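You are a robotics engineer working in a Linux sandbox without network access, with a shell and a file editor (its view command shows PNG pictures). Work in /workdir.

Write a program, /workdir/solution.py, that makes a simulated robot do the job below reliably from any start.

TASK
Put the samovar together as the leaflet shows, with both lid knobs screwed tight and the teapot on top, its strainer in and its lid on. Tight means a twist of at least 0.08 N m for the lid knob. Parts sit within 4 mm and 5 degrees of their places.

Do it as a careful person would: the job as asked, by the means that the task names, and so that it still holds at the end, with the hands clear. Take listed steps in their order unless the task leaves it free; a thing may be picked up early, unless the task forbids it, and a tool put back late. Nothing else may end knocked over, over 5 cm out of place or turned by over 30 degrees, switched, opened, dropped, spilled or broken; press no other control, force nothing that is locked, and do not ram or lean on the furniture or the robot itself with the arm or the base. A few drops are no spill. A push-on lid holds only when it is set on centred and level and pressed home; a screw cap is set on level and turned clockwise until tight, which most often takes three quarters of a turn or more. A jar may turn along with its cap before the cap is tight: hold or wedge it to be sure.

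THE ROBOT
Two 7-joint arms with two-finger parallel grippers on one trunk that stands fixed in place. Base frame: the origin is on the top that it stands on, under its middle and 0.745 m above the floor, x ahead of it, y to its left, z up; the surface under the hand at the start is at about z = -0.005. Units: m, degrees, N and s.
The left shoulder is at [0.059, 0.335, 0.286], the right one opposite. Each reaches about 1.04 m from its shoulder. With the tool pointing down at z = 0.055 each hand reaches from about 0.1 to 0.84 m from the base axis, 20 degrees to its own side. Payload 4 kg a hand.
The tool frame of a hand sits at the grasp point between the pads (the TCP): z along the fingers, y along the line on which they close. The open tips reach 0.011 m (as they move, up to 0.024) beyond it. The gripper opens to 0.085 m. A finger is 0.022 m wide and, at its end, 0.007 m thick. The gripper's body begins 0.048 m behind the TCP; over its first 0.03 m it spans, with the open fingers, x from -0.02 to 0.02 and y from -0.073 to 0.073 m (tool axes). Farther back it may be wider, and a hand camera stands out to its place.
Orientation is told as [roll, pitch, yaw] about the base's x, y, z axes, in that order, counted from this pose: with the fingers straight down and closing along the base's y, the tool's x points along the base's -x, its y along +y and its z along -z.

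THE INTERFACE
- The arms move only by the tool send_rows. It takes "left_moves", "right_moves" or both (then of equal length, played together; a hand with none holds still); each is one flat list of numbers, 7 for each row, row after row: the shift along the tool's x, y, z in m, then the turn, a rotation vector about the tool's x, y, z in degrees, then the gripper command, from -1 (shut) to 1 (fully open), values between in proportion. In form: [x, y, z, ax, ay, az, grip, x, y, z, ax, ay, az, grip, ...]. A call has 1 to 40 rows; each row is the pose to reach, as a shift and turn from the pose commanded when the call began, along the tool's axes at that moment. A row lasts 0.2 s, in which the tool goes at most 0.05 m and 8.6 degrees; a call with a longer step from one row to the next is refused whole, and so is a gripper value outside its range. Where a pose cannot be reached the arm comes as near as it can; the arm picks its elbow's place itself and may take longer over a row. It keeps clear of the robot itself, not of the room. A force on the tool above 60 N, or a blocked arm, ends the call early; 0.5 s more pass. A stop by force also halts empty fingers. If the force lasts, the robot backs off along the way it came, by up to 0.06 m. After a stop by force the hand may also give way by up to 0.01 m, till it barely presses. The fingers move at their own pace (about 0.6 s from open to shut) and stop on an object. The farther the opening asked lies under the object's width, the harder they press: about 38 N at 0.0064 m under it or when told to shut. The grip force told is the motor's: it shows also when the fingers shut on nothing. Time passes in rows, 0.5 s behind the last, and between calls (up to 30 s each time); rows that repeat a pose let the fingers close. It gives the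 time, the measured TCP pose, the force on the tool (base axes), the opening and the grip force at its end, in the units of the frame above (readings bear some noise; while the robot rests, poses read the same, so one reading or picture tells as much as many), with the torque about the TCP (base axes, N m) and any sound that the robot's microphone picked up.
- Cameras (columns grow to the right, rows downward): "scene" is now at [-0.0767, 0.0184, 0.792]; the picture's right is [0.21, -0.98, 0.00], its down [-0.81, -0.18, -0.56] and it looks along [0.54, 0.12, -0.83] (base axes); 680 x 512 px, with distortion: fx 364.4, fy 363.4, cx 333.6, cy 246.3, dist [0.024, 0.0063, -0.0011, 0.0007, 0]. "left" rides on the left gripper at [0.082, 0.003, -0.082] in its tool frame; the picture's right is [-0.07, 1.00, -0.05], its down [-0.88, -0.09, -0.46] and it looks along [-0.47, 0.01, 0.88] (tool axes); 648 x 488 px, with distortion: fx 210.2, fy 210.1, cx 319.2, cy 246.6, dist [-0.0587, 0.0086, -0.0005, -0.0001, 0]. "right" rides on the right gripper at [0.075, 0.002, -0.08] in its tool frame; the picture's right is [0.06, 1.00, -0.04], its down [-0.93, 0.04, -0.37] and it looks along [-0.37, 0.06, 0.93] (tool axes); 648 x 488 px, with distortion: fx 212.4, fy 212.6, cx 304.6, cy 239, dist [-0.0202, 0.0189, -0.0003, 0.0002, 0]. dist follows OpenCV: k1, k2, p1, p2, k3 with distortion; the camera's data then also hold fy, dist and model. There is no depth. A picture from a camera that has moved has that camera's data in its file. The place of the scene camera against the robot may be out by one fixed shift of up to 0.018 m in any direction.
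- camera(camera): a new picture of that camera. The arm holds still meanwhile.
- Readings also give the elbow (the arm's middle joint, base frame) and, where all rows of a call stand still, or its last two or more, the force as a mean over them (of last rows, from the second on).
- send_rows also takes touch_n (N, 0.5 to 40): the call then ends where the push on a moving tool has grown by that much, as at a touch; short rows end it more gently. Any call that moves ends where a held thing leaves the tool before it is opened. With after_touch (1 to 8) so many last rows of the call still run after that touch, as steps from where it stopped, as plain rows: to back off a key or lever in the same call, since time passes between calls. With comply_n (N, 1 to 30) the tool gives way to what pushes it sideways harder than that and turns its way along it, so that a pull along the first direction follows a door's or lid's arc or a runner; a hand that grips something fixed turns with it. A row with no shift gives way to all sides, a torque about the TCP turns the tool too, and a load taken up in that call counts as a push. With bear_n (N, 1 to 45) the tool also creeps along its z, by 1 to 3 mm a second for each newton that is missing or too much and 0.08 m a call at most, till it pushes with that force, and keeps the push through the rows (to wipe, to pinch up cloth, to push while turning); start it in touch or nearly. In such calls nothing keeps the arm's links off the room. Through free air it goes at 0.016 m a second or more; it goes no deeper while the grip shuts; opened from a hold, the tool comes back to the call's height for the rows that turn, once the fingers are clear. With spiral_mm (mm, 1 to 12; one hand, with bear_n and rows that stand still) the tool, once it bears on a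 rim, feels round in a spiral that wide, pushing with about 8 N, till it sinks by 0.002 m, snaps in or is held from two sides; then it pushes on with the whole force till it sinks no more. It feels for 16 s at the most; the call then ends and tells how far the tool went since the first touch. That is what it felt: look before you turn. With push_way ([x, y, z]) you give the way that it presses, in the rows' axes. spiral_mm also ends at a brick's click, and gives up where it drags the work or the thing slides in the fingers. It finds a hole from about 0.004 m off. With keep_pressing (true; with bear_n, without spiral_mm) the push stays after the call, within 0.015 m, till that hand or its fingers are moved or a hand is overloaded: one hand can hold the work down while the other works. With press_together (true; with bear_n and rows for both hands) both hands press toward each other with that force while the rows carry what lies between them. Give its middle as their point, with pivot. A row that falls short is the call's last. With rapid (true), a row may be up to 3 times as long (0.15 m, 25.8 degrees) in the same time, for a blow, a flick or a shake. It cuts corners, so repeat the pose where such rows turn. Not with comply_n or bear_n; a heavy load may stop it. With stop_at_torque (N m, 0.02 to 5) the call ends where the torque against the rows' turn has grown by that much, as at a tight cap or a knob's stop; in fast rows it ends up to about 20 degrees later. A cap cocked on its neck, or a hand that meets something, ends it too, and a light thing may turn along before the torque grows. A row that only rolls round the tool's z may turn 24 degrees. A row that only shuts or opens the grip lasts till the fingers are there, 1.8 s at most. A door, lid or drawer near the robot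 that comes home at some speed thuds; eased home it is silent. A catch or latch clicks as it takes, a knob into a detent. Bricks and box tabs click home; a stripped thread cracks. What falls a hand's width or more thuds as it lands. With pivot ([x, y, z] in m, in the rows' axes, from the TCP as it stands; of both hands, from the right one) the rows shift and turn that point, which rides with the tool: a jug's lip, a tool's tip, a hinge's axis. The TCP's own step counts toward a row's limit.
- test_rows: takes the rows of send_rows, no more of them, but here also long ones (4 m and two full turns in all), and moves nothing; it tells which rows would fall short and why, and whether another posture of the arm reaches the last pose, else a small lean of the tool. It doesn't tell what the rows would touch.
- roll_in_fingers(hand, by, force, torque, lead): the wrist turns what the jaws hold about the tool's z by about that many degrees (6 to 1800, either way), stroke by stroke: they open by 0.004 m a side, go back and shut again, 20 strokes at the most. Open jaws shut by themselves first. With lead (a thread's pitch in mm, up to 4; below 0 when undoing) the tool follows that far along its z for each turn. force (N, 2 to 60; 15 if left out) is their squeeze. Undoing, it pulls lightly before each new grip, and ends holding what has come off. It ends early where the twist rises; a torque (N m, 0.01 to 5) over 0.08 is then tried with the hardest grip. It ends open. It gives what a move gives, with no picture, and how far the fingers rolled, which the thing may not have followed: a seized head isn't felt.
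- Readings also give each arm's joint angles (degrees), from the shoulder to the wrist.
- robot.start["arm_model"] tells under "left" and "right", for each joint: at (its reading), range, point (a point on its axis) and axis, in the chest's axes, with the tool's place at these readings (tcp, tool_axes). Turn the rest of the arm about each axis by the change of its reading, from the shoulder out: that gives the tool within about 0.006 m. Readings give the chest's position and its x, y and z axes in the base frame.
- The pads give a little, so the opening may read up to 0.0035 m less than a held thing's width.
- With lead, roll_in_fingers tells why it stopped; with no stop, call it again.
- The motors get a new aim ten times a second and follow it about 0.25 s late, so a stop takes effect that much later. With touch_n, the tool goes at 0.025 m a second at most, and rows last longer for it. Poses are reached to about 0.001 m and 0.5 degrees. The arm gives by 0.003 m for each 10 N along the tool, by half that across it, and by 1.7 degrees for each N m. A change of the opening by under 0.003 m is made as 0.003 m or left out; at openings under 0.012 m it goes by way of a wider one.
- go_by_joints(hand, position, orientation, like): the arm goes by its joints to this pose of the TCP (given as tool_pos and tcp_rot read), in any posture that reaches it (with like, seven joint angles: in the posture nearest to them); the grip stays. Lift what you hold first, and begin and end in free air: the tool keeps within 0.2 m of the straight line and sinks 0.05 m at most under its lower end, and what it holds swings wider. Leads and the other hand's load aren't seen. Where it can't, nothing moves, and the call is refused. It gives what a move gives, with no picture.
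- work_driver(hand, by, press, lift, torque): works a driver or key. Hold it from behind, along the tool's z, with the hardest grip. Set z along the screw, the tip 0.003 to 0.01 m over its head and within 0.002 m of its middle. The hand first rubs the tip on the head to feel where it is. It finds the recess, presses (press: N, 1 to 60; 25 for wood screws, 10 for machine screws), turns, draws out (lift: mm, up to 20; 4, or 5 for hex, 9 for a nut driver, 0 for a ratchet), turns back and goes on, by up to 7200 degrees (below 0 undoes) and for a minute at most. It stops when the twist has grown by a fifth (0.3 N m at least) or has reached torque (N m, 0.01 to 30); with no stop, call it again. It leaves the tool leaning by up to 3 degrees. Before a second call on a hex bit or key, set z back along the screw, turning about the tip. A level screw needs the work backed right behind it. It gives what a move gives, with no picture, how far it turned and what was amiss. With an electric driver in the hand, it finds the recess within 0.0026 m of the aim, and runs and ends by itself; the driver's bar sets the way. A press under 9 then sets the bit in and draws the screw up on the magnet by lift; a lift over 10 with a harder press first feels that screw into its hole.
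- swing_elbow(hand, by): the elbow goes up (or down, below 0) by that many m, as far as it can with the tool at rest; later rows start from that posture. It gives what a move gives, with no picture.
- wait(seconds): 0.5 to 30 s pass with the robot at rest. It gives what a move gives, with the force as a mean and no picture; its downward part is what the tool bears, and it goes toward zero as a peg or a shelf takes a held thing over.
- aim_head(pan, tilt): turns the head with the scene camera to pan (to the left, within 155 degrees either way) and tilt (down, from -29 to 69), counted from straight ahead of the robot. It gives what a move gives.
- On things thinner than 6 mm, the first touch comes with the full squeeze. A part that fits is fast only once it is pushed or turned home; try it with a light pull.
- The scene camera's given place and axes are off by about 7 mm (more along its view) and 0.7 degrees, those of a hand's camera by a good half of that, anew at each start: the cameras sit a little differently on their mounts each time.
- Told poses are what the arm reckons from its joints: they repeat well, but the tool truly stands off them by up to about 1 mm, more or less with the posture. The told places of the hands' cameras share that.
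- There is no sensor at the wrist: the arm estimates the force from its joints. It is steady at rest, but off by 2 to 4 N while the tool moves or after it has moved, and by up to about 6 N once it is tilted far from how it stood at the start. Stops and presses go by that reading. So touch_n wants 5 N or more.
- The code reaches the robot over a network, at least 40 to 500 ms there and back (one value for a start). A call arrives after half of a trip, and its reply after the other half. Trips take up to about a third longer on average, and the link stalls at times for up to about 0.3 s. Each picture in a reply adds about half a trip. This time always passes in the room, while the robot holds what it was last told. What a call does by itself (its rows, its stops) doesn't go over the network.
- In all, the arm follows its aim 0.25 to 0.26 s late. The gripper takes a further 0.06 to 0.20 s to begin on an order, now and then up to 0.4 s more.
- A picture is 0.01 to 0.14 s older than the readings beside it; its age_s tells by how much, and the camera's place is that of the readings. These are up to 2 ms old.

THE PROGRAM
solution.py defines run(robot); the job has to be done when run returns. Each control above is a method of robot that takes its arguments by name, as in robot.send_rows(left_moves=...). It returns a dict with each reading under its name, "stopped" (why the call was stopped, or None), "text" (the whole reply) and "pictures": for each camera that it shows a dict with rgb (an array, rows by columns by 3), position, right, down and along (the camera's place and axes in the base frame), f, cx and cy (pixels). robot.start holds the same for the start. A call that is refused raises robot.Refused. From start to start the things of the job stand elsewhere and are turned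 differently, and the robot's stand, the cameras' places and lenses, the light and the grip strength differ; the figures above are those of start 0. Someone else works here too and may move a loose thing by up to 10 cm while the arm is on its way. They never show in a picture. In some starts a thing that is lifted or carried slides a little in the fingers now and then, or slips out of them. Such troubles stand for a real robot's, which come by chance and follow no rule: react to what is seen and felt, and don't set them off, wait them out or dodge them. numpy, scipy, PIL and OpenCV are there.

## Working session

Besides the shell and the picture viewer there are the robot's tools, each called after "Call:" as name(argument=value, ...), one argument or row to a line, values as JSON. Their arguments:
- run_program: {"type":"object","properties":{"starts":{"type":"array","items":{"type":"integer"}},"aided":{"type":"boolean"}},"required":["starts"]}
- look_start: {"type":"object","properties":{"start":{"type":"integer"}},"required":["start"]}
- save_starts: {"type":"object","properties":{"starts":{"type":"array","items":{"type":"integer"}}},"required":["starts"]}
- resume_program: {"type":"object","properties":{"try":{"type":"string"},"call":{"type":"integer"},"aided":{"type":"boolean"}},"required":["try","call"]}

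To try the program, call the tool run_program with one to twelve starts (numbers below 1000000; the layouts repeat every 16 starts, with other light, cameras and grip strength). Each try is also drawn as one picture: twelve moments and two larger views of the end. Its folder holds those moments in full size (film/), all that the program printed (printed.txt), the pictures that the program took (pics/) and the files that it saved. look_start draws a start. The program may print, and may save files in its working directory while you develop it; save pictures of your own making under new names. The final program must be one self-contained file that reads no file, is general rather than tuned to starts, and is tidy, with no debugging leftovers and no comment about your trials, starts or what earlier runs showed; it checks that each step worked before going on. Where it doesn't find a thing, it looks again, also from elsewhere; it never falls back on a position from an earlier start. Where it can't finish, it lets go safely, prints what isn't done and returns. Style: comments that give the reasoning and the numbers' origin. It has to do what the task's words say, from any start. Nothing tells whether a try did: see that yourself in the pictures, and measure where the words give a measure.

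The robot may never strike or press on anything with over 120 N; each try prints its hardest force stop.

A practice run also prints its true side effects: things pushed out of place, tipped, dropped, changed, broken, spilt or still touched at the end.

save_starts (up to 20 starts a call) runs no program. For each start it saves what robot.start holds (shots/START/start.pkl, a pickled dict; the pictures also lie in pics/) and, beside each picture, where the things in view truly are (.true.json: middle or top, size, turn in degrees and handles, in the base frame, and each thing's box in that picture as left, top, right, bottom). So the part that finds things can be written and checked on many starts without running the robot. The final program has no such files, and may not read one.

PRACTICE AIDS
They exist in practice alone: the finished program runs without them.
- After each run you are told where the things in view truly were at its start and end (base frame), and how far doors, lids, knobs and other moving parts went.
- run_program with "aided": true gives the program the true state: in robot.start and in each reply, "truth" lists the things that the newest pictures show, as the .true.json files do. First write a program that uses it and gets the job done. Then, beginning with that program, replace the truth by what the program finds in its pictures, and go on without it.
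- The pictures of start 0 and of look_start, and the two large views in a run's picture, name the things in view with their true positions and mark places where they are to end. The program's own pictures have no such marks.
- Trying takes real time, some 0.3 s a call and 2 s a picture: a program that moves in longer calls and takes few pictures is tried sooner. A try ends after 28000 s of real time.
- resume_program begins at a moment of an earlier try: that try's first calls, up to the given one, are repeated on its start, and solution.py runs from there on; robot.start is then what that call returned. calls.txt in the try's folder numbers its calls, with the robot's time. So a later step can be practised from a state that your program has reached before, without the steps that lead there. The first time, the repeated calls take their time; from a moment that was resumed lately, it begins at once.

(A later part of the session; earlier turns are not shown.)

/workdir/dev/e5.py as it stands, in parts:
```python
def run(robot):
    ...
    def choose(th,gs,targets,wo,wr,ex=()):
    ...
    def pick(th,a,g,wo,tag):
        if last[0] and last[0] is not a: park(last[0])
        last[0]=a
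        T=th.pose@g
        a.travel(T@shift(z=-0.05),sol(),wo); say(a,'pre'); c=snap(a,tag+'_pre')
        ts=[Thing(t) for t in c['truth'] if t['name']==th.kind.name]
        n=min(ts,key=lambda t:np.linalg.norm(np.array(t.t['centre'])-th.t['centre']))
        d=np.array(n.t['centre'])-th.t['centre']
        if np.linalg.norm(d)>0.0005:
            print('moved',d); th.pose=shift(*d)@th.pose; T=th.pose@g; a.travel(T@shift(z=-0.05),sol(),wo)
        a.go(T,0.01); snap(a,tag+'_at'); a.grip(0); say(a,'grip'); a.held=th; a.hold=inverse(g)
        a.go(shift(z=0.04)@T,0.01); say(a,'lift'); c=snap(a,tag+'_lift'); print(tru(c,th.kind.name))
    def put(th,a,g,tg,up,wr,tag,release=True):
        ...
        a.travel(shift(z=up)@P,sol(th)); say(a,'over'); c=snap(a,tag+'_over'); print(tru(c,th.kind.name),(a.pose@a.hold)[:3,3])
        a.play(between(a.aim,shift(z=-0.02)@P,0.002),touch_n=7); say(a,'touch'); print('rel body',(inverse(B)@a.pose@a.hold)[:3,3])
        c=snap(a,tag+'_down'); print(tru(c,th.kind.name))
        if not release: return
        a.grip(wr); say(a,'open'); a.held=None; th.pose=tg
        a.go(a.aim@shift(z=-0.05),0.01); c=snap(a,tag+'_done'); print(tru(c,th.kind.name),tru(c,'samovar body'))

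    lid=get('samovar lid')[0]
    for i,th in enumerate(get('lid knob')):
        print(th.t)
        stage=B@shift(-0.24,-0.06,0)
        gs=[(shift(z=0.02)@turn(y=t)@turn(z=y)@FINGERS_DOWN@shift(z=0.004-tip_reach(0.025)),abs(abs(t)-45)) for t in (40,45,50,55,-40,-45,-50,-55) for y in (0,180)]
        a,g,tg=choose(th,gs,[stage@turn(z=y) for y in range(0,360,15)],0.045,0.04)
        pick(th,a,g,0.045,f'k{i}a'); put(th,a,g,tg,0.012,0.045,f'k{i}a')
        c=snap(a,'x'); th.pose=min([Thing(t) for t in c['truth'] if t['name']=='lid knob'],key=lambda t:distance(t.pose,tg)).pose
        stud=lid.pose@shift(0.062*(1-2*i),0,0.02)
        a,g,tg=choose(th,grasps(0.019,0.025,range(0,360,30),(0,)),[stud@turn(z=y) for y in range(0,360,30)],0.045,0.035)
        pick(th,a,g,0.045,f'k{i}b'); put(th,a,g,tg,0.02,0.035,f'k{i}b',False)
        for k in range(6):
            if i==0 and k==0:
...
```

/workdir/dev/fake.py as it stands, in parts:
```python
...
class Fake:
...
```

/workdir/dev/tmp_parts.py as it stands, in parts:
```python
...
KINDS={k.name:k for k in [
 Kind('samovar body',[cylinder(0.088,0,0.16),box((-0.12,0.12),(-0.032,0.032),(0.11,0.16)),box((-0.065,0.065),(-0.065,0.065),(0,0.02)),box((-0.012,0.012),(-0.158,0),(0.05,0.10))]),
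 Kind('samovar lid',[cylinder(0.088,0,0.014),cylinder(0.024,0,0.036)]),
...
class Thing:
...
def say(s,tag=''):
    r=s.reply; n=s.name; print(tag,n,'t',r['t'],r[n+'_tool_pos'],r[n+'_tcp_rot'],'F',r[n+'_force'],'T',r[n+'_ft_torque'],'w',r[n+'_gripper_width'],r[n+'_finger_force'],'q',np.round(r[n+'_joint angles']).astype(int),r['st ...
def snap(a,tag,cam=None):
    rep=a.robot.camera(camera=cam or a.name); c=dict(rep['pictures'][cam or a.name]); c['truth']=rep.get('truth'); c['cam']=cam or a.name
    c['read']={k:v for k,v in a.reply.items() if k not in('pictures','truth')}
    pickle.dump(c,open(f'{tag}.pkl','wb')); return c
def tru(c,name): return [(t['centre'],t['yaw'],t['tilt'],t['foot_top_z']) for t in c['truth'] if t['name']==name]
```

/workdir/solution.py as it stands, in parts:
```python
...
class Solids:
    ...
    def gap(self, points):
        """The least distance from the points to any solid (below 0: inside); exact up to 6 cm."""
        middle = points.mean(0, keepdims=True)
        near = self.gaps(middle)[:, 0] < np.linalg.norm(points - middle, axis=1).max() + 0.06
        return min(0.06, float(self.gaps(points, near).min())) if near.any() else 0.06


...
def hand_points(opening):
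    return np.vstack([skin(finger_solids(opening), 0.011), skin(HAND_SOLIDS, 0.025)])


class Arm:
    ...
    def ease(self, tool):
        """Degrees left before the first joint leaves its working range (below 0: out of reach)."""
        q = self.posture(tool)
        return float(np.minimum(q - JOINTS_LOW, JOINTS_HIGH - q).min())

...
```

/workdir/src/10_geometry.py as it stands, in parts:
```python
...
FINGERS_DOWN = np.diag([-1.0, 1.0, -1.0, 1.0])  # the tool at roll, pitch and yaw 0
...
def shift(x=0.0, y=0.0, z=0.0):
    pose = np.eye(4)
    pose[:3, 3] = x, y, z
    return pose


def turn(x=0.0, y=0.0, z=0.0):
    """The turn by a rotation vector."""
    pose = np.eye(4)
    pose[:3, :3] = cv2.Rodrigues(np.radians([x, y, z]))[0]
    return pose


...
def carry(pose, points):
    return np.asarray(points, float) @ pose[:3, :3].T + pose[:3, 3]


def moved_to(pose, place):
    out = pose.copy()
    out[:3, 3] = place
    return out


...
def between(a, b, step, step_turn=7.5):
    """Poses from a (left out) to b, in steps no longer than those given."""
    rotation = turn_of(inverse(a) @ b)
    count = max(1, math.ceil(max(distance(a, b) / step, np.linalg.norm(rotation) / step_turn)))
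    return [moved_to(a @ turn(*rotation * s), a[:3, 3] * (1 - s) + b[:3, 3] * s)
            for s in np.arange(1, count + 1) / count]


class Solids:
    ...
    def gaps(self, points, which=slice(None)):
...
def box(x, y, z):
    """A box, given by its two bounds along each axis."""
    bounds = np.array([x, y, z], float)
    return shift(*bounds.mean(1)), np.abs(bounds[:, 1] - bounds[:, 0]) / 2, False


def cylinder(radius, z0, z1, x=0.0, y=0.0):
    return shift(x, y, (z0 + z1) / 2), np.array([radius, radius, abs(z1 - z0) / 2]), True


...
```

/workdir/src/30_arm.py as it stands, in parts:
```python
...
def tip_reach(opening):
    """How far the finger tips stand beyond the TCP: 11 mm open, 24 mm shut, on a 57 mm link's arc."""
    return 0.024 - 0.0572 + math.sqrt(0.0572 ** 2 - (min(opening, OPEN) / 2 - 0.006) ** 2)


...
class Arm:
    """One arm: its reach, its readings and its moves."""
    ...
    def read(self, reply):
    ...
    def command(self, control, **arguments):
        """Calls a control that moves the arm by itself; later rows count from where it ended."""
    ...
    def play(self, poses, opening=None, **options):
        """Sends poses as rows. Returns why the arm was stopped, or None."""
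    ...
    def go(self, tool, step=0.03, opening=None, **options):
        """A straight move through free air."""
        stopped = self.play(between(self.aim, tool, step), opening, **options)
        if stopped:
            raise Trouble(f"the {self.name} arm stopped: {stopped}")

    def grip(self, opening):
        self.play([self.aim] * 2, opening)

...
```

```bash
cd /workdir && sed -i "s/'pictures','stopped'))/'pictures','stopped','arm'))/" dev/tmp_parts.py && cat src/10_geometry.py src/30_arm.py dev/tmp_parts.py dev/e5.py > solution.py; cd tmp; cat > t1.py <<'EOF'
import sys; sys.path.insert(0,'../dev')
from fake import *
import solution as S, traceback
F=Fake(14)
for t in F.start['truth']:
    if t['name']=='samovar lid': t['centre']=[0.376,-0.007,0.174]
    if t['name']=='tap handle': t['centre']=[0.455,0.083,0.107]
try: S.run(F)
except S.Trouble as e:
    tb=e.__traceback__
    while tb.tb_next: tb=tb.tb_next
    v=tb.tb_frame.f_locals
    print(v['heights'],v['over_start'],v['over_goal'][[0,5,-1]],[g for _,g in v['ends']])
    for t in v['fall']: 
        g=v['solids'].gaps(S.carry(t,v['points'])); print(t[:3,3],g.min(),g.min(1).argmin(),v['points'][g.min(0).argmin()])
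EOF
python3 t1.py
```

```text
park right t 8.0 [0.3, -0.58, 0.4] [0.0, -0.0, 90.0] F [0.0, 0.0, 0.0] T [0.0, 0.0, 0.0] w 0.085 0.0 q [-46   4   0  85   0  91 -44] None {}
{'name': 'lid knob', 'centre': [0.472, 0.167, 0.015], 'size': [0.025, 0.025, 0.03], 'yaw': 4.0, 'tilt': 90, 'foot_top_z': [0.003, 0.028], 'box': [417, 222, 429, 237]}
choose lid knob 30.720094949194795 right (0.001717919483780861, 0.010861587710678577)
[range(0, 4), range(0, 3)] [[-46.1701   4.3494   0.      84.9011   0.      90.7495  43.8299]
 [-46.1701   4.6014   0.      79.143    0.      96.2556  43.8299]
 [-46.1701   5.2646   0.      72.8638   0.     101.8717  43.8299]
 [-46.1701   6.3777   0.      65.9374   0.     107.6849  43.8299]] [[ 73.7487  51.4304   0.      96.0418 -75.3148  43.2984 132.6426]
 [ 73.7487  36.2859   0.      91.3348 -58.2407  51.2808 107.7433]
 [ 73.7487  26.2646   0.      56.4389 -42.1672  81.201   70.3337]] [0.06, 0.005377732217311859]
[0.4179 0.1632 0.0642] 0.005377732 7 [-0.02    0.0745 -0.0472]
[0.4179 0.1632 0.0942] 0.005377732 7 [-0.02    0.0745 -0.0472]
[0.4179 0.1632 0.1242] 0.005377732 7 [-0.02    0.0745 -0.0472]
[0.4179 0.1632 0.1542] 0.0049655735 14 [-0.02    0.0745 -0.0412]
[0.4179 0.1632 0.1842] 0.025561405 14 [-0.02    0.0745 -0.0352]
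[0.4179 0.1632 0.2142] 0.048343834 14 [-0.009   0.0565  0.0038]
[0.4179 0.1632 0.2442] 0.07142836 14 [-0.011   0.05    0.0108]
[0.4179 0.1632 0.2742] 0.09761923 14 [-0.011   0.05    0.0108]
[0.4179 0.1632 0.3042] 0.12552695 14 [-0.011   0.05    0.0108]
[0.4179 0.1632 0.3342] 0.1541834 14 [-0.011   0.03    0.0216]
[0.4179 0.1632 0.3642] 0.1652795 25 [-0.0403  0.0118 -0.35  ]
[0.4179 0.1632 0.3942] 0.1652795 25 [-0.0403  0.0118 -0.35  ]
[0.4179 0.1632 0.4242] 0.1652795 25 [-0.0403  0.0118 -0.35  ]
[0.4179 0.1632 0.4542] 0.1652795 25 [-0.0403  0.0118 -0.35  ]
[0.4179 0.1632 0.4842] 0.1652795 25 [-0.0403  0.0118 -0.35  ]
```

```bash
cd /workdir && python3 - <<'EOF'
s=open('dev/e5.py').read()
s=s.replace("        gs=[(shift(z=0.02)@turn(y=t)@turn(z=y)@FINGERS_DOWN@shift(z=0.004-tip_reach(0.025)),abs(abs(t)-45))","""        gs=[(shift(z=0.02)@turn(y=t)@turn(z=y)@FINGERS_DOWN@shift(z=0.008-tip_reach(0.025)),0) for t in (90,-90) for y in (0,180)]
        a,g,tg=choose(th,gs,[shift(*stage[:3,3])@shift(z=0.0125)@turn(z=-70)@turn(y=-90)@shift(z=-0.02)],0.045,0.04)
        pick(th,a,g,0.045,f'k{i}l'); put(th,a,g,tg,0.012,0.045,f'k{i}l')
        gs=[(shift(z=0.02)@turn(y=t)@turn(z=y)@FINGERS_DOWN@shift(z=0.004-tip_reach(0.025)),abs(abs(t)-45))""").replace("shift(-0.24,-0.06,0)","shift(-0.25,-0.02,0)")
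open('dev/e5.py','w').write(s)
EOF
cat src/10_geometry.py src/30_arm.py dev/tmp_parts.py dev/e5.py > solution.py; cd tmp; python3 t1.py | cut -c1-150 | grep -E "choose|over"
```

```text
Traceback (most recent call last):
  File "/workdir/tmp/t1.py", line 8, in <module>
    try: S.run(F)
         ~~~~~^^^
  File "/workdir/solution.py", line 441, in run
    a,g,tg=choose(th,gs,[shift(*stage[:3,3])@shift(z=0.0125)@turn(z=-70)@turn(y=-90)@shift(z=-0.02)],0.045,0.04)
           ~~~~~~^^^^^^^^^^^^^^^^^^^^^^^^^^^^^^^^^^^^^^^^^^^^^^^^^^^^^^^^^^^^^^^^^^^^^^^^^^^^^^^^^^^^^^^^^^^^^^^
  File "/workdir/solution.py", line 413, in choose
    print('choose',th.kind.name,best[0],best[1].name,best[4:]); return best[1:4]
                                ~~~~^^^
TypeError: 'NoneType' object is not subscriptable
```

Call:
resume_program(
  try="007_start14",
  call=32,
  aided=true,
)

```text
start 14: the program crashed; ended at 89 s after 3 calls; force stops 0; side effects: none; picture: runs/012_start14/film.png
truly, at the start (base frame, m): tap handle middle [0.588, 0.079, 0.035], turned -134.0 degrees; samovar lid middle [0.547, -0.178, 0.021], turned 95.0 degrees; samovar crown middle [0.252, 0.196, 0.028], turned 56.0 degrees; dotted teapot middle [0.161, 0.109, 0.039], turned -47.0 degrees; tea strainer middle [0.738, -0.11, 0.022], turned -179.0 degrees; teapot lid middle [0.19, 0.314, 0.017], turned -145.0 degrees; lid knob middle [0.472, 0.167, 0.015], turned 4.0 degrees; lid knob middle [0.555, 0.103, 0.015], turned -164.0 degrees; samovar body middle [0.399, 0.019, 0.083], turned 139.0 degrees; wooden block middle [0.405, 0.185, 0.013], turned -131.0 degrees; blue board middle [0.415, 0.037, -0.002], turned 139.0 degrees; samovar leaflet middle [0.461, -0.414, 0.127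], turned 147.0 degrees
truly, at the end (base frame, m): tap handle middle [0.455, 0.083, 0.107], turned 139.0 degrees; samovar lid middle [0.376, -0.007, 0.174], turned 139.0 degrees; samovar crown middle [0.252, 0.196, 0.028], turned 56.0 degrees; dotted teapot middle [0.161, 0.109, 0.039], turned -47.0 degrees; tea strainer middle [0.738, -0.11, 0.022], turned -179.0 degrees; teapot lid middle [0.19, 0.314, 0.017], turned -145.0 degrees; lid knob middle [0.472, 0.167, 0.015], turned 4.0 degrees; lid knob middle [0.555, 0.103, 0.015], turned -165.0 degrees; gherkin middle [0.037, -0.556, 0.161], turned -91.0 degrees; gherkin middle [0.021, -0.531, 0.163], turned -51.0 degrees; open gherkin jar middle [0.017, -0.551, 0.173], turned -131.0 degrees; gherkin middle [0.013, -0.572, 0.16], turned -131.0 degrees; gherkin middle [-0.003, -0.547, 0.164], turned -11.0 degrees; samovar leaflet middle [0.461, -0.414, 0.127], turned 147.0 degrees
park right t 88.6 [0.3037, -0.5802, 0.4001] [0.1, -0.2, 90.6] F [-0.5, 0.3, -1.3] T [-0.24, -0.04, 0.02] w 0.0853 0.1 q [-29   5  19  85  -2  91 -42] None {}
{'name': 'lid knob', 'centre': [0.472, 0.167, 0.015], 'size': [0.025, 0.025, 0.03], 'yaw': 4.0, 'tilt': 90, 'foot_top_z': [0.003, 0.028]}
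Traceback (most recent call last):
  File "solution.py", line 441, in run
    a,g,tg=choose(th,gs,[shift(*stage[:3,3])@shift(z=0.0125)@turn(z=-70)@turn(y=-90)@shift(z=-0.02)],0.045,0.04)
           ~~~~~~^^^^^^^^^^^^^^^^^^^^^^^^^^^^^^^^^^^^^^^^^^^^^^^^^^^^^^^^^^^^^^^^^^^^^^^^^^^^^^^^^^^^^^^^^^^^^^^
  File "solution.py", line 413, in choose
    print('choose',th.kind.name,best[0],best[1].name,best[4:]); return best[1:4]
                                ~~~~^^^
TypeError: 'NoneType' object is not subscriptable
```

```bash
cd /workdir; sed 's/stopped in row \([0-9]*\).*/STOP\1/; s/ None {}//' runs/012_start14/printed.txt | grep -vE "^(lift|open|pre)" | cut -c1-330 | head -38
```

```text
park right t 88.6 [0.3037, -0.5802, 0.4001] [0.1, -0.2, 90.6] F [-0.5, 0.3, -1.3] T [-0.24, -0.04, 0.02] w 0.0853 0.1 q [-29   5  19  85  -2  91 -42]
{'name': 'lid knob', 'centre': [0.472, 0.167, 0.015], 'size': [0.025, 0.025, 0.03], 'yaw': 4.0, 'tilt': 90, 'foot_top_z': [0.003, 0.028]}
Traceback (most recent call last):
  File "solution.py", line 441, in run
    a,g,tg=choose(th,gs,[shift(*stage[:3,3])@shift(z=0.0125)@turn(z=-70)@turn(y=-90)@shift(z=-0.02)],0.045,0.04)
           ~~~~~~^^^^^^^^^^^^^^^^^^^^^^^^^^^^^^^^^^^^^^^^^^^^^^^^^^^^^^^^^^^^^^^^^^^^^^^^^^^^^^^^^^^^^^^^^^^^^^^
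  File "solution.py", line 413, in choose
    print('choose',th.kind.name,best[0],best[1].name,best[4:]); return best[1:4]
                                ~~~~^^^
TypeError: 'NoneType' object is not subscriptable
```

```bash
cd /workdir && sed -i 's/for t in (90,-90) for y/for t in (90,110,120,130) for y/; s/shift(z=0.008-tip_reach(0.025))/shift(z=0.005-tip_reach(0.025))/' dev/e5.py
cat src/10_geometry.py src/30_arm.py dev/tmp_parts.py dev/e5.py > solution.py; cd tmp; python3 t1.py 2>&1| cut -c1-150 | grep -E "choose|over|Err"
```

```text
    a,g,tg=choose(th,gs,[shift(*stage[:3,3])@shift(z=0.0125)@turn(z=-70)@turn(y=-90)@shift(z=-0.02)],0.045,0.04)
  File "/workdir/solution.py", line 413, in choose
    print('choose',th.kind.name,best[0],best[1].name,best[4:]); return best[1:4]
TypeError: 'NoneType' object is not subscriptable
```

```bash
cd /workdir && python3 - <<'EOF'
s=open('dev/e5.py').read()
s=s.replace("gs=[(shift(z=0.02)@turn(y=t)@turn(z=y)@FINGERS_DOWN@shift(z=0.005-tip_reach(0.025)),0) for t in (90,110,120,130) for y in (0,180)]","gs=[(shift(z=0.02)@turn(z=r)@turn(y=t)@turn(z=y)@FINGERS_DOWN@shift(z=0.004-tip_reach(0.025)),abs(r)/5) for t in (60,70,80,90,110,120,130) for y in (0,180) for r in (0,10,-10,15,-15)]")
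s=s.replace("shift(z=-0.02)],0.045,0.04)\n        pick(th,a,g,0.045","shift(z=-0.02)],0.036,0.036)\n        pick(th,a,g,0.036")
open('dev/e5.py','w').write(s)
EOF
cat src/10_geometry.py src/30_arm.py dev/tmp_parts.py dev/e5.py > solution.py; cd tmp; python3 t1.py 2>&1| cut -c1-150 | grep -E "choose|over|Err"
```

```text
    a,g,tg=choose(th,gs,[shift(*stage[:3,3])@shift(z=0.0125)@turn(z=-70)@turn(y=-90)@shift(z=-0.02)],0.036,0.036)
  File "/workdir/solution.py", line 413, in choose
    print('choose',th.kind.name,best[0],best[1].name,best[4:]); return best[1:4]
TypeError: 'NoneType' object is not subscriptable
```

```bash
cd /workdir/tmp; cat > t2.py <<'EOF'
import sys; sys.path.insert(0,'../dev')
from fake import *
import solution as S, traceback
F=Fake(14)
for t in F.start['truth']:
    if t['name']=='samovar lid': t['centre']=[0.376,-0.007,0.174]
    if t['name']=='tap handle': t['centre']=[0.455,0.083,0.107]
try: S.run(F)
except TypeError as e:
    tb=e.__traceback__
    while tb.tb_next: tb=tb.tb_next
    v=tb.tb_frame.f_locals
    for g,c in v['gs'][::5]:
        T=v['th'].pose@g; P=v['targets'][0]@g; pts=S.hand_points(0.036)
        gg=v['S'].gaps(S.carry(T,pts)); g2=v['S'].gaps(S.carry(P,pts))
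        print([(round(a.ease(T)),round(a.ease(P))) for a in v['arms']],gg.min(),gg.min(1).argmin(),g2.min(),g2.min(1).argmin(),[round(v['S'].gap(S.carry(S.shift(z=z)@T@S.shift(z=-0.05),pts)),4) for z in (0,.04,.08)])
EOF
python3 t2.py | tail -14
```

```text
[(-7, 13), (23, 46)] -0.005967086 9 0.004817388 0 [0.0098, 0.01, 0.0191]
[(-7, 13), (23, 37)] -0.005967086 9 0.004817388 0 [0.0098, 0.01, 0.0191]
[(-1, 26), (27, 40)] -0.011859035 9 0.0055407826 7 [0.0079, 0.0166, 0.0291]
[(-1, 26), (27, 40)] -0.011859035 9 0.0063269744 0 [0.0079, 0.0166, 0.0291]
[(6, 17), (37, 36)] -0.011690831 9 0.008039317 0 [0.001, 0.0168, 0.0362]
[(6, 36), (37, 36)] -0.011690831 9 0.008039317 0 [0.001, 0.0168, 0.0362]
[(11, 12), (32, 34)] -0.010869419 9 0.009902387 0 [0.0001, 0.0165, 0.0364]
[(21, 13), (42, 34)] -0.010869419 9 0.009902387 0 [0.0001, 0.0165, 0.0364]
[(1, -1), (3, 41)] -0.0108808335 9 0.0063269744 0 [0.0096, 0.0193, 0.0398]
[(50, -1), (3, 41)] -0.0108808335 9 0.0063269744 0 [0.0096, 0.0193, 0.0398]
[(-1, -1), (-1, 36)] -0.0037059244 9 0.004817388 0 [0.019, 0.0247, 0.0439]
[(37, -1), (-1, 48)] -0.0037059244 9 0.004817388 0 [0.019, 0.0247, 0.0439]
[(-1, -3), (-1, 30)] 0.0030564265 0 0.0035564266 0 [0.0306, 0.0306, 0.0462]
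[(22, -3), (-1, 46)] 0.0030564265 0 0.0035564266 0 [0.0306, 0.0306, 0.0462]
```

```bash
cd /workdir && python3 - <<'EOF'
s=open('dev/e5.py').read()
s=s.replace("enumerate(get('lid knob'))","enumerate(get('lid knob')[::-1])").replace("turn(z=-70)@turn(y=-90)@shift(z=-0.02)]","turn(z=y)@turn(y=-90)@shift(z=-0.02) for y in (-70,-90,-110,110,130)]")
open('dev/e5.py','w').write(s)
s=open('dev/tmp_parts.py').read()
s=s.replace("box((-0.012,0.012),(-0.158,0),(0.05,0.10))","box((-0.006,0.006),(-0.156,0),(0.05,0.085)),cylinder(0.011,0.06,0.093,0,-0.12)")
open('dev/tmp_parts.py','w').write(s)
EOF
cat src/10_geometry.py src/30_arm.py dev/tmp_parts.py dev/e5.py > solution.py; cd tmp; python3 t1.py 2>&1| cut -c1-150 | grep -E "choose|over|Err"
```

```text
choose lid knob 39.40238684415817 right (0.009402386844158173, 0.00990238692611456)
over right t 21.1 [0.5775, -0.1567, 0.0471] [0.0, 0.0, -70.0] F [0.0, 0.0, 0.0] T [0.0, 0.0, 0.0] w 0.0 0.0 q [19 48  0 84  0 48 91] None {}
    a,g,tg=choose(th,gs,[stage@turn(z=y) for y in range(0,360,15)],0.045,0.04)
  File "/workdir/solution.py", line 413, in choose
    print('choose',th.kind.name,best[0],best[1].name,best[4:]); return best[1:4]
TypeError: 'NoneType' object is not subscriptable
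```

```bash
cd /workdir && sed -i 's/for y in (-70,-90,-110,110,130)/for y in (-110,110,130)/' dev/e5.py
cat src/10_geometry.py src/30_arm.py dev/tmp_parts.py dev/e5.py > solution.py; cd tmp; python3 t1.py 2>&1| cut -c1-150 | grep -E "choose|over|Err"
```

```text
choose lid knob 39.40238684415817 right (0.009402386844158173, 0.00990238692611456)
over right t 20.1 [0.5775, -0.1567, 0.0471] [0.0, 0.0, -110.0] F [0.0, 0.0, 0.0] T [0.0, 0.0, 0.0] w 0.0 0.0 q [19 48  0 84  0 48 51] None {}
choose lid knob 33.85072361677885 left (0.0038507236167788506, 0.010861587710678577)
over left t 51.0 [0.5637, -0.1577, 0.0489] [-0.0, 45.0, -176.01] F [0.0, 0.0, 0.0] T [0.0, 0.0, 0.0] w 0.0 0.2 q [  60   60    0   77   68   44 -117] 
    a,g,tg=choose(th,grasps(0.019,0.025,range(0,360,30),(0,)),[stud@turn(z=y) for y in range(0,360,30)],0.045,0.035)
  File "/workdir/solution.py", line 413, in choose
    print('choose',th.kind.name,best[0],best[1].name,best[4:]); return best[1:4]
TypeError: 'NoneType' object is not subscriptable
```

Call:
resume_program(
  try="007_start14",
  call=32,
  aided=true,
)

```text
start 14: the program crashed; ended at 150 s after 35 calls; force stops 0; side effects: none; picture: runs/013_start14/film.png
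truly, at the start (base frame, m): tap handle middle [0.588, 0.079, 0.035], turned -134.0 degrees; samovar lid middle [0.547, -0.178, 0.021], turned 95.0 degrees; samovar crown middle [0.252, 0.196, 0.028], turned 56.0 degrees; dotted teapot middle [0.161, 0.109, 0.039], turned -47.0 degrees; tea strainer middle [0.738, -0.11, 0.022], turned -179.0 degrees; teapot lid middle [0.19, 0.314, 0.017], turned -145.0 degrees; lid knob middle [0.472, 0.167, 0.015], turned 4.0 degrees; lid knob middle [0.555, 0.103, 0.015], turned -164.0 degrees; samovar body middle [0.399, 0.019, 0.083], turned 139.0 degrees; wooden block middle [0.405, 0.185, 0.013], turned -131.0 degrees; blue board middle [0.415, 0.037, -0.002], turned 139.0 degrees; samovar leaflet middle [0.461, -0.414, 0.127], turned 147.0 degrees
truly, at the end (base frame, m): tap handle middle [0.465, 0.074, 0.107], turned 134.0 degrees; samovar lid middle [0.377, -0.011, 0.174], turned 135.0 degrees; samovar crown middle [0.252, 0.196, 0.028], turned 56.0 degrees; dotted teapot middle [0.161, 0.109, 0.039], turned -47.0 degrees; tea strainer middle [0.738, -0.11, 0.022], turned -179.0 degrees; teapot lid middle [0.19, 0.314, 0.017], turned -145.0 degrees; lid knob middle [0.472, 0.167, 0.015], turned 4.0 degrees; lid knob middle [0.579, -0.181, 0.015], turned -132.0 degrees; samovar body middle [0.404, 0.015, 0.083], turned 135.0 degrees; blue board middle [0.415, 0.037, -0.002], turned 139.0 degrees; samovar leaflet middle [0.461, -0.414, 0.127], turned 147.0 degrees; gherkin middle [0.037, -0.556, 0.161], turned -91.0 degrees; gherkin middle [0.021, -0.531, 0.163], turned -51.0 degrees; open gherkin jar middle [0.017, -0.551, 0.173], turned -131.0 degrees; wooden block middle [0.405, 0.185, 0.013], turned -131.0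 degrees; gherkin middle [0.013, -0.572, 0.16], turned -131.0 degrees
.2] T [-0.1, -0.21, 0.05] w 0.0853 0.0 q [-35   4  12  85  -1  91 -42] None {}
pre left t 127.4 [0.5941, -0.1106, 0.0644] [-0.3, -44.9, -109.9] F [-2.2, 0.7, 0.2] T [0.03, -0.09, 0.2] w 0.0447 0.0 q [  7  73 -39  54  -9  58 -86] None {}
moved [-0.083  0.064  0.   ]
grip left t 134.1 [0.4989, -0.0799, 0.0288] [0.0, -45.0, -110.0] F [-2.2, 1.1, -0.7] T [-0.13, -0.28, 0.23] w 0.0 33.5 q [  0  69 -42  82 -10  38 -80] None {}
lift left t 135.7 [0.5008, -0.0785, 0.0692] [0.0, -45.1, -110.3] F [1.8, 0.8, -3.3] T [-0.2, 0.01, -0.22] w 0.0 33.9 q [ -1  64 -42  82 -12  41 -82] None {}
[([0.472, 0.167, 0.015], 4.0, 90, [0.003, 0.028]), ([0.576, -0.159, 0.015], -134.0, 90, [0.003, 0.028])]
over left t 141.8 [0.5639, -0.1576, 0.05] [-0.2, 45.1, -176.2] F [-0.5, 1.0, 0.7] T [-0.08, -0.04, 0.0] w 0.0 33.9 q [  60   60    0   77   68   44 -116] None {}
[([0.472, 0.167, 0.015], 4.0, 90, [0.003, 0.028]), ([0.576, -0.172, 0.015], 152.0, 90, [0.003, 0.028])] [ 0.5778 -0.1566  0.0161]
touch left t 144.1 [0.5635, -0.1581, 0.0491] [0.3, 45.3, -175.8] F [0.1, -0.6, -0.2] T [-0.07, 0.0, 0.21] w 0.0 33.7 q [  61   60    1   77   68   43 -117] stopped in row 4 (left hand): the force on the tool changed by as much as was asked; the commanded pose now lies on the row's line, as far along as the tool got {}
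rel body [-0.2504 -0.0196  0.0123]
[([0.472, 0.167, 0.015], 4.0, 90, [0.003, 0.028]), ([0.576, -0.173, 0.015], -134.0, 90, [0.003, 0.028])]
open left t 146.4 [0.5634, -0.1575, 0.0501] [0.1, 44.9, -176.0] F [0.1, -0.2, 0.8] T [-0.03, 0.14, -0.03] w 0.0455 0.0 q [  60   60    0   77   68   43 -116] None {}
[([0.472, 0.167, 0.015], 4.0, 90, [0.003, 0.028]), ([0.579, -0.181, 0.015], -132.0, 90, [0.003, 0.028])] [([0.404, 0.015, 0.083], 135.0, 0, [0.003, 0.163])]
Traceback (most recent call last):
  File "solution.py", line 448, in run
    a,g,tg=choose(th,grasps(0.019,0.025,range(0,360,30),(0,)),[stud@turn(z=y) for y in range(0,360,30)],0.045,0.035)
           ~~~~~~^^^^^^^^^^^^^^^^^^^^^^^^^^^^^^^^^^^^^^^^^^^^^^^^^^^^^^^^^^^^^^^^^^^^^^^^^^^^^^^^^^^^^^^^^^^^^^^^^^^
  File "solution.py", line 413, in choose
    print('choose',th.kind.name,best[0],best[1].name,best[4:]); return best[1:4]
                                ~~~~^^^
TypeError: 'NoneType' object is not subscriptable
```

```bash
cd /workdir; sed 's/stopped in row \([0-9]*\).*/STOP\1/; s/ None {}//' runs/013_start14/printed.txt | grep -vE "^(lift|open|pre)" | cut -c1-330 | head -44
```

```text
park right t 88.0 [0.3027, -0.5805, 0.4002] [0.3, -0.3, 90.0] F [-0.9, 0.4, -0.7] T [-0.18, -0.11, 0.04] w 0.0853 0.1 q [-29   5  19  85  -2  91 -42]
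{'name': 'lid knob', 'centre': [0.555, 0.103, 0.015], 'size': [0.025, 0.025, 0.03], 'yaw': -165.0, 'tilt': 90, 'foot_top_z': [0.003, 0.028]}
choose lid knob 38.902386762201786 right (0.008902386762201786, 0.009402386844158173)
grip right t 100.2 [0.5588, 0.1052, 0.0344] [-0.2, -0.1, -164.8] F [0.2, 0.0, -0.4] T [-0.12, -0.07, 0.02] w 0.0248 41.5 q [ 37  64 -11  51  11  66 -31]
[([0.472, 0.167, 0.015], 4.0, 90, [0.003, 0.028]), ([0.555, 0.104, 0.055], 107.0, 90, [0.042, 0.068])]
over right t 105.0 [0.5776, -0.1556, 0.047] [-0.1, 0.0, -109.8] F [0.6, -0.4, -1.7] T [-0.05, 0.24, -0.03] w 0.0248 41.7 q [  4  51 -25  83  25  51  33]
[([0.472, 0.167, 0.015], 4.0, 90, [0.003, 0.028]), ([0.576, -0.159, 0.028], 162.0, 90, [0.015, 0.04])] [ 0.5708 -0.1744  0.0274]
touch right t 108.4 [0.5778, -0.1559, 0.0344] [-0.2, -0.1, -110.0] F [0.2, -0.6, 0.0] T [-0.15, 0.1, 0.03] w 0.0248 41.5 q [  5  52 -24  83  25  50  33] STOP9
rel body [-0.2568 -0.0021  0.0118]
[([0.472, 0.167, 0.015], 4.0, 90, [0.003, 0.028]), ([0.576, -0.159, 0.015], 161.0, 90, [0.003, 0.028])]
[([0.472, 0.167, 0.015], 4.0, 90, [0.003, 0.028]), ([0.576, -0.159, 0.015], -20.0, 90, [0.003, 0.028])] [([0.399, 0.019, 0.083], 139.0, 0, [0.003, 0.163])]
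choose lid knob 33.350723534822464 left (0.003350723534822464, 0.01036158762872219)
park right t 121.3 [0.3016, -0.5811, 0.3996] [-0.1, 0.0, 90.2] F [-0.8, -0.5, -1.2] T [-0.1, -0.21, 0.05] w 0.0853 0.0 q [-35   4  12  85  -1  91 -42]
moved [-0.083  0.064  0.   ]
grip left t 134.1 [0.4989, -0.0799, 0.0288] [0.0, -45.0, -110.0] F [-2.2, 1.1, -0.7] T [-0.13, -0.28, 0.23] w 0.0 33.5 q [  0  69 -42  82 -10  38 -80]
[([0.472, 0.167, 0.015], 4.0, 90, [0.003, 0.028]), ([0.576, -0.159, 0.015], -134.0, 90, [0.003, 0.028])]
over left t 141.8 [0.5639, -0.1576, 0.05] [-0.2, 45.1, -176.2] F [-0.5, 1.0, 0.7] T [-0.08, -0.04, 0.0] w 0.0 33.9 q [  60   60    0   77   68   44 -116]
[([0.472, 0.167, 0.015], 4.0, 90, [0.003, 0.028]), ([0.576, -0.172, 0.015], 152.0, 90, [0.003, 0.028])] [ 0.5778 -0.1566  0.0161]
touch left t 144.1 [0.5635, -0.1581, 0.0491] [0.3, 45.3, -175.8] F [0.1, -0.6, -0.2] T [-0.07, 0.0, 0.21] w 0.0 33.7 q [  61   60    1   77   68   43 -117] STOP4
rel body [-0.2504 -0.0196  0.0123]
[([0.472, 0.167, 0.015], 4.0, 90, [0.003, 0.028]), ([0.576, -0.173, 0.015], -134.0, 90, [0.003, 0.028])]
[([0.472, 0.167, 0.015], 4.0, 90, [0.003, 0.028]), ([0.579, -0.181, 0.015], -132.0, 90, [0.003, 0.028])] [([0.404, 0.015, 0.083], 135.0, 0, [0.003, 0.163])]
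Traceback (most recent call last):
  File "solution.py", line 448, in run
    a,g,tg=choose(th,grasps(0.019,0.025,range(0,360,30),(0,)),[stud@turn(z=y) for y in range(0,360,30)],0.045,0.035)
           ~~~~~~^^^^^^^^^^^^^^^^^^^^^^^^^^^^^^^^^^^^^^^^^^^^^^^^^^^^^^^^^^^^^^^^^^^^^^^^^^^^^^^^^^^^^^^^^^^^^^^^^^^
  File "solution.py", line 413, in choose
    print('choose',th.kind.name,best[0],best[1].name,best[4:]); return best[1:4]
                                ~~~~^^^
TypeError: 'NoneType' object is not subscriptable
```

```bash
cd /workdir && python3 - <<'EOF'
s=open('dev/e5.py').read()
s=s.replace("        ts=[Thing(t) for t in c['truth']","        th.t['centre']=carry(th.pose,[0,0,0.015])\n        ts=[Thing(t) for t in c['truth']")
open('dev/e5.py','w').write(s)
EOF
cat src/10_geometry.py src/30_arm.py dev/tmp_parts.py dev/e5.py > solution.py
```

```text
(no output)
```

Call:
resume_program(
  try="007_start14",
  call=32,
  aided=true,
)

```text
start 14: the program ran to its end; ended at 439 s after 110 calls; force stops 0; side effects: none; picture: runs/014_start14/film.png
truly, at the start (base frame, m): tap handle middle [0.588, 0.079, 0.035], turned -134.0 degrees; samovar lid middle [0.547, -0.178, 0.021], turned 95.0 degrees; samovar crown middle [0.252, 0.196, 0.028], turned 56.0 degrees; dotted teapot middle [0.161, 0.109, 0.039], turned -47.0 degrees; tea strainer middle [0.738, -0.11, 0.022], turned -179.0 degrees; teapot lid middle [0.19, 0.314, 0.017], turned -145.0 degrees; lid knob middle [0.472, 0.167, 0.015], turned 4.0 degrees; lid knob middle [0.555, 0.103, 0.015], turned -164.0 degrees; samovar body middle [0.399, 0.019, 0.083], turned 139.0 degrees; wooden block middle [0.405, 0.185, 0.013], turned -131.0 degrees; blue board middle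 [0.415, 0.037, -0.002], turned 139.0 degrees; samovar leaflet middle [0.461, -0.414, 0.127], turned 147.0 degrees
truly, at the end (base frame, m): tap handle middle [0.456, 0.083, 0.107], turned 139.0 degrees; samovar lid middle [0.375, -0.008, 0.174], turned 136.0 degrees; samovar crown middle [0.252, 0.196, 0.028], turned 56.0 degrees; dotted teapot middle [0.161, 0.109, 0.039], turned -47.0 degrees; tea strainer middle [0.738, -0.11, 0.022], turned -179.0 degrees; teapot lid middle [0.19, 0.314, 0.017], turned -145.0 degrees; lid knob middle [0.42, -0.051, 0.181], turned -178.0 degrees; lid knob middle [0.178, -0.037, 0.006], turned 73.0 degrees; samovar body middle [0.399, 0.019, 0.083], turned 139.0 degrees; blue board middle [0.415, 0.037, -0.002], turned 139.0 degrees; wooden block middle [0.405, 0.185, 0.013], turned -131.0 degrees; samovar leaflet middle [0.461, -0.414, 0.127], turned 147.0 degrees
ht t 289.8 [0.4211, -0.0477, 0.2316] [-0.3, 0.2, 139.4] F [0.1, -1.1, -0.1] T [0.02, 0.02, 0.12] w 0.0248 42.0 q [ 81  39  74  92 -38  78 -43] None {}
[([0.42, -0.047, 0.211], 140.0, 0, [0.196, 0.226]), ([0.178, -0.037, 0.006], 73.0, 90, [-0.01, 0.022])] [ 0.4213 -0.0476  0.195 ]
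touch right t 293.6 [0.4216, -0.048, 0.2132] [-0.3, 0.2, 139.4] F [0.5, -0.6, 1.4] T [-0.1, 0.04, 0.02] w 0.0248 42.1 q [ 80  40  72  94 -39  75 -42] stopped in row 12 (right hand): the force on the tool changed by as much as was asked; the commanded pose now lies on the row's line, as far along as the tool got {}
rel body [-0.0611  0.      0.1736]
[([0.421, -0.047, 0.192], 140.0, 0, [0.177, 0.207]), ([0.178, -0.037, 0.006], 73.0, 90, [-0.01, 0.022])]
roll right t 326.5 [0.4224, -0.0497, 0.2138] [-0.2, 0.2, 139.0] F [-0.2, -0.1, -1.1] T [-0.19, 0.0, 0.02] w 0.0372 0.2 q [ 66  29  44  94 -21  66 -59] None {'fingers rolled': 360.0, 'strokes': 4}

[([0.421, -0.049, 0.184], 133.0, 0, [0.169, 0.199]), ([0.178, -0.037, 0.006], 73.0, 90, [-0.01, 0.022])] [([0.375, -0.008, 0.174], 138.0, 0, [0.156, 0.192])]
roll right t 359.9 [0.4224, -0.0499, 0.2127] [0.1, 0.4, 138.5] F [0.0, -0.6, -0.4] T [-0.05, -0.05, 0.03] w 0.0372 0.0 q [ 56  26  27  93 -12  64 -68] None {'fingers rolled': 360.0, 'strokes': 4}
 0.0372
right_finger_force: 0.0
right_joint angles: [56.0, 26.2, 26.8, 93.0, -12.4, 63.8, -67.6]
right_elbow: [0.1698, -0.177, 0.662]
chest position: [0.0002, -0.0002, 0.2858]
chest axes: [[1.0, 0.0, 0.0], [0.0, 1.0, 0.0], [0.0, 0.0, 1.0]]
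head pan, tilt: [4.4, 59.7]
fingers rolled: 360.0
strokes: 4
[([0.422, -0.05, 0.183], 132.0, 0, [0.168, 0.198]), ([0.178, -0.037, 0.006], 73.0, 90, [-0.01, 0.022])] [([0.376, -0.008, 0.174], 137.0, 0, [0.156, 0.192])]
roll right t 394.2 [0.4219, -0.0503, 0.2117] [0.7, 0.6, 138.9] F [1.1, 0.7, -1.2] T [-0.24, 0.18, 0.11] w 0.0375 0.1 q [ 55  26  24  92 -11  64 -69] None {'fingers rolled': 360.0, 'strokes': 4}

[([0.421, -0.051, 0.182], 132.0, 0, [0.167, 0.197]), ([0.178, -0.037, 0.006], 73.0, 90, [-0.01, 0.022])] [([0.376, -0.008, 0.174], 137.0, 0, [0.156, 0.192])]
roll right t 434.4 [0.4216, -0.0512, 0.2127] [1.3, 0.3, -177.1] F [0.4, -0.8, -0.3] T [0.0, -0.02, 0.11] w 0.0375 0.1 q [ 51  26  18  92  -7  64 -28] the twist at the wrist rose to the torque asked for {'fingers rolled': 311.0, 'strokes': 5}

[([0.42, -0.051, 0.181], -178.0, 0, [0.166, 0.196]), ([0.178, -0.037, 0.006], 73.0, 90, [-0.01, 0.022])] [([0.375, -0.008, 0.174], 136.0, 0, [0.156, 0.192])]
```

```bash
cd /workdir; sed 's/stopped in row \([0-9]*\).*/STOP\1/; s/ None {}//; s/(\[0.472, 0.167, 0.015\], 4.0, 90, \[0.003, 0.028\]), //' runs/014_start14/printed.txt | grep -vE "^(lift|open|pre)" | cut -c1-380 | sed -n 12,48p
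```

```text
choose lid knob 33.350723534822464 left (0.003350723534822464, 0.01036158762872219)
park right t 122.5 [0.2999, -0.5824, 0.3982] [-0.2, -0.3, 90.2] F [-0.5, 0.2, -0.7] T [-0.23, -0.25, -0.01] w 0.0853 0.0 q [-36   4  12  85  -1  91 -42]
moved [ 0.0002  0.0034 -0.0005]
grip left t 134.9 [0.5816, -0.1401, 0.0289] [-0.1, -45.2, -110.0] F [-2.3, -0.1, -0.6] T [0.0, -0.31, 0.24] w 0.0248 41.9 q [ 10  76 -39  54 -10  54 -85]
[([0.576, -0.158, 0.055], -40.0, 90, [0.043, 0.068])]
over left t 144.0 [0.5639, -0.1575, 0.0494] [-0.1, 45.0, -176.0] F [-0.2, 0.6, 0.4] T [-0.21, -0.05, 0.04] w 0.0248 41.7 q [  62   60    3   77   65   42 -115]
[([0.578, -0.157, 0.03], -176.0, 0, [0.015, 0.045])] [ 0.5777 -0.1565  0.0155]
touch left t 147.4 [0.5637, -0.1579, 0.0371] [-0.1, 45.0, -176.0] F [-0.4, -0.3, 3.9] T [-0.26, 0.22, 0.0] w 0.0248 41.4 q [  62   61    4   77   65   41 -116] STOP9
rel body [-0.2501 -0.0199  0.0002]
[([0.578, -0.157, 0.018], -176.0, 0, [0.003, 0.033])]
[([0.578, -0.157, 0.018], -176.0, 0, [0.003, 0.033])] [([0.399, 0.019, 0.083], 139.0, 0, [0.003, 0.163])]
choose lid knob 40.0 right (0.015060968697071075, 0.0197974294424057)
park left t 160.3 [0.3002, 0.5808, 0.3987] [0.0, -0.3, -90.2] F [0.5, 0.8, -1.4] T [-0.14, 0.07, 0.13] w 0.0853 0.0 q [-29   4  19  85  -2  91 -41]
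grip right t 170.8 [0.5768, -0.1572, 0.0414] [-0.4, 0.2, -175.6] F [-0.1, -0.3, 0.4] T [-0.05, -0.04, 0.09] w 0.0248 41.9 q [ 11  49 -13  85  13  47 -24]
[([0.578, -0.156, 0.058], -176.0, 0, [0.043, 0.073])]
over right t 177.0 [0.3265, 0.0314, 0.2349] [-0.3, -0.2, 139.3] F [-0.4, -0.8, -0.8] T [-0.1, 0.0, 0.0] w 0.0248 41.9 q [ 46  23 -10  92   4  65 -98]
[([0.327, 0.031, 0.211], 139.0, 0, [0.196, 0.226])] [0.3265 0.0316 0.1983]
touch right t 181.1 [0.3267, 0.0321, 0.2157] [-0.3, -0.2, 139.3] F [-0.1, -1.2, -0.2] T [-0.02, 0.13, -0.02] w 0.0248 41.8 q [ 46  24 -10  94   4  62 -98] STOP13
rel body [0.0633 0.0019 0.1761]
[([0.327, 0.031, 0.192], 139.0, 0, [0.177, 0.207])]
turn right t 185.8 [0.3269, 0.0321, 0.2156] [0.4, -0.3, 19.1] F [-1.3, -2.0, 3.4] T [-0.2, -0.11, 0.1] w 0.0248 42.1 q [  97   39   74   96  -39   75 -177]
[([0.325, 0.032, 0.192], 19.0, 1, [0.177, 0.207])] [([0.377, -0.009, 0.174], 139.0, 0, [0.156, 0.192])]
roll right t 203.2 [0.3264, 0.0327, 0.2123] [0.2, 0.3, -160.9] F [0.8, -1.2, -0.5] T [0.06, -0.04, 0.18] w 0.0 33.9 q [ 72  25  26  95 -12  63 -23] the grip shut on nothing {'heard': 'thud', 'fingers rolled': 0.0, 'strokes': 0}
 angles: [71.9, 25.1, 26.3, 94.7, -11.9, 62.9, -23.2]
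right_elbow: [0.122, -0.159, 0.666]
chest position: [0.0002, -0.0002, 0.2858]
chest axes: [[1.0, 0.0, 0.0], [0.0, 1.0, 0.0], [0.0, 0.0, 1.0]]
head pan, tilt: [4.4, 59.7]
heard: thud
fingers rolled: 0.0
strokes: 0
stopped: the grip shut on nothing
[([0.178, -0.037, 0.006], 73.0, 90, [-0.01, 0.022])] [([0.377, -0.009, 0.174], 139.0, 0, [0.156, 0.192])]
{'name': 'lid knob', 'centre': [0.472, 0.167, 0.015], 'size': [0.025, 0.025, 0.03], 'yaw': 4.0, 'tilt': 90, 'foot_top_z': [0.003, 0.028]}
choose lid knob 15.294966504060117 left (0.0022940756753087044, 0.004317387938499451)
park right t 213.0 [0.2997, -0.58, 0.4004] [0.0, 0.1, 90.1] F [0.5, -1.5, -2.2] T [0.05, 0.06, 0.02] w 0.0853 0.0 q [ 15   7  70  86  -6  91 -35]
grip left t 222.2 [0.4751, 0.1653, 0.0324] [0.3, -29.9, -176.4] F [-1.0, 1.4, 1.4] T [-0.15, -0.36, -0.06] w 0.0248 41.9 q [ 11  58  -8  74  -4  76 -19]
```

```bash
cd /workdir && grep -nE " 17[0-9]\.| 18[0-2]\." runs/014_start14/calls.txt; cat > dev/e6.py <<'EOF'
def run(robot):
    a=Arm(robot,'right'); a.asked=0.0; say(a)
    def tr(tag):
        c=snap(a,tag); print('   ',tru(c,'lid knob')[-1:],tru(c,'samovar lid'),tru(c,'samovar body'))
    def sp(tag):
        a.play([a.aim]*3,bear_n=6,spiral_mm=4); say(a,tag); tr(tag)
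    # turn to the start of a stroke first
    a.play([a.aim@turn(z=-20*k) for k in range(1,12)]); say(a,'wound')
    P=a.aim.copy()
    for i,(dx,dy) in enumerate([(0,0),(0.002,0.001),(-0.0015,-0.002)]):
        a.go(shift(dx,dy,-0.013)@P,0.005)
        a.play(between(a.aim,shift(z=-0.018)@a.aim,0.0012),touch_n=5); say(a,'touch')
        sp(f'sp{i}')
        if i<2: a.go(moved_to(a.aim,[*a.aim[:2,3],P[2,3]-0.013]),0.004)
    C=a.aim.copy()
    for k in range(4):
        a.play([C@shift(z=0.001*j*20/360)@turn(z=20*j) for j in range(1,14)],stop_at_torque=0.3); say(a,'stroke')
        a.grip(0.036)
        C=C@shift(z=0.001*260/360)
        a.play([C@turn(z=20*j) for j in range(12,-1,-1)]); a.grip(0.022); say(a,'regrip'); tr(f's{k}')
    for k in range(3):
        a.command('roll_in_fingers',by=720,force=15,torque=0.15,lead=1.0); say(a,'roll'); tr(f'r{k}')
        if a.reply['stopped']: break
    a.grip(0); say(a,'grip')
    for k in range(5):
        a.play([a.aim@turn(z=2)]*4); say(a,'plus2')
    tr('p')
    for tq in (0.3,0.5,0.8,1.5):
        a.command('roll_in_fingers',by=120,force=15,torque=tq,lead=1.0); say(a,f'roll{tq}'); tr(f'q{tq}')
    a.go(a.aim@shift(z=-0.05))
EOF
cat src/10_geometry.py src/30_arm.py dev/tmp_parts.py dev/e6.py > solution.py
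```

```text
73:73 170.8 s send_rows
74:74 172.5 s send_rows
75:75 172.9 s camera
76:76 177.0 s send_rows
77:77 177.4 s camera
78:78 181.1 s send_rows
79:79 181.5 s camera
```

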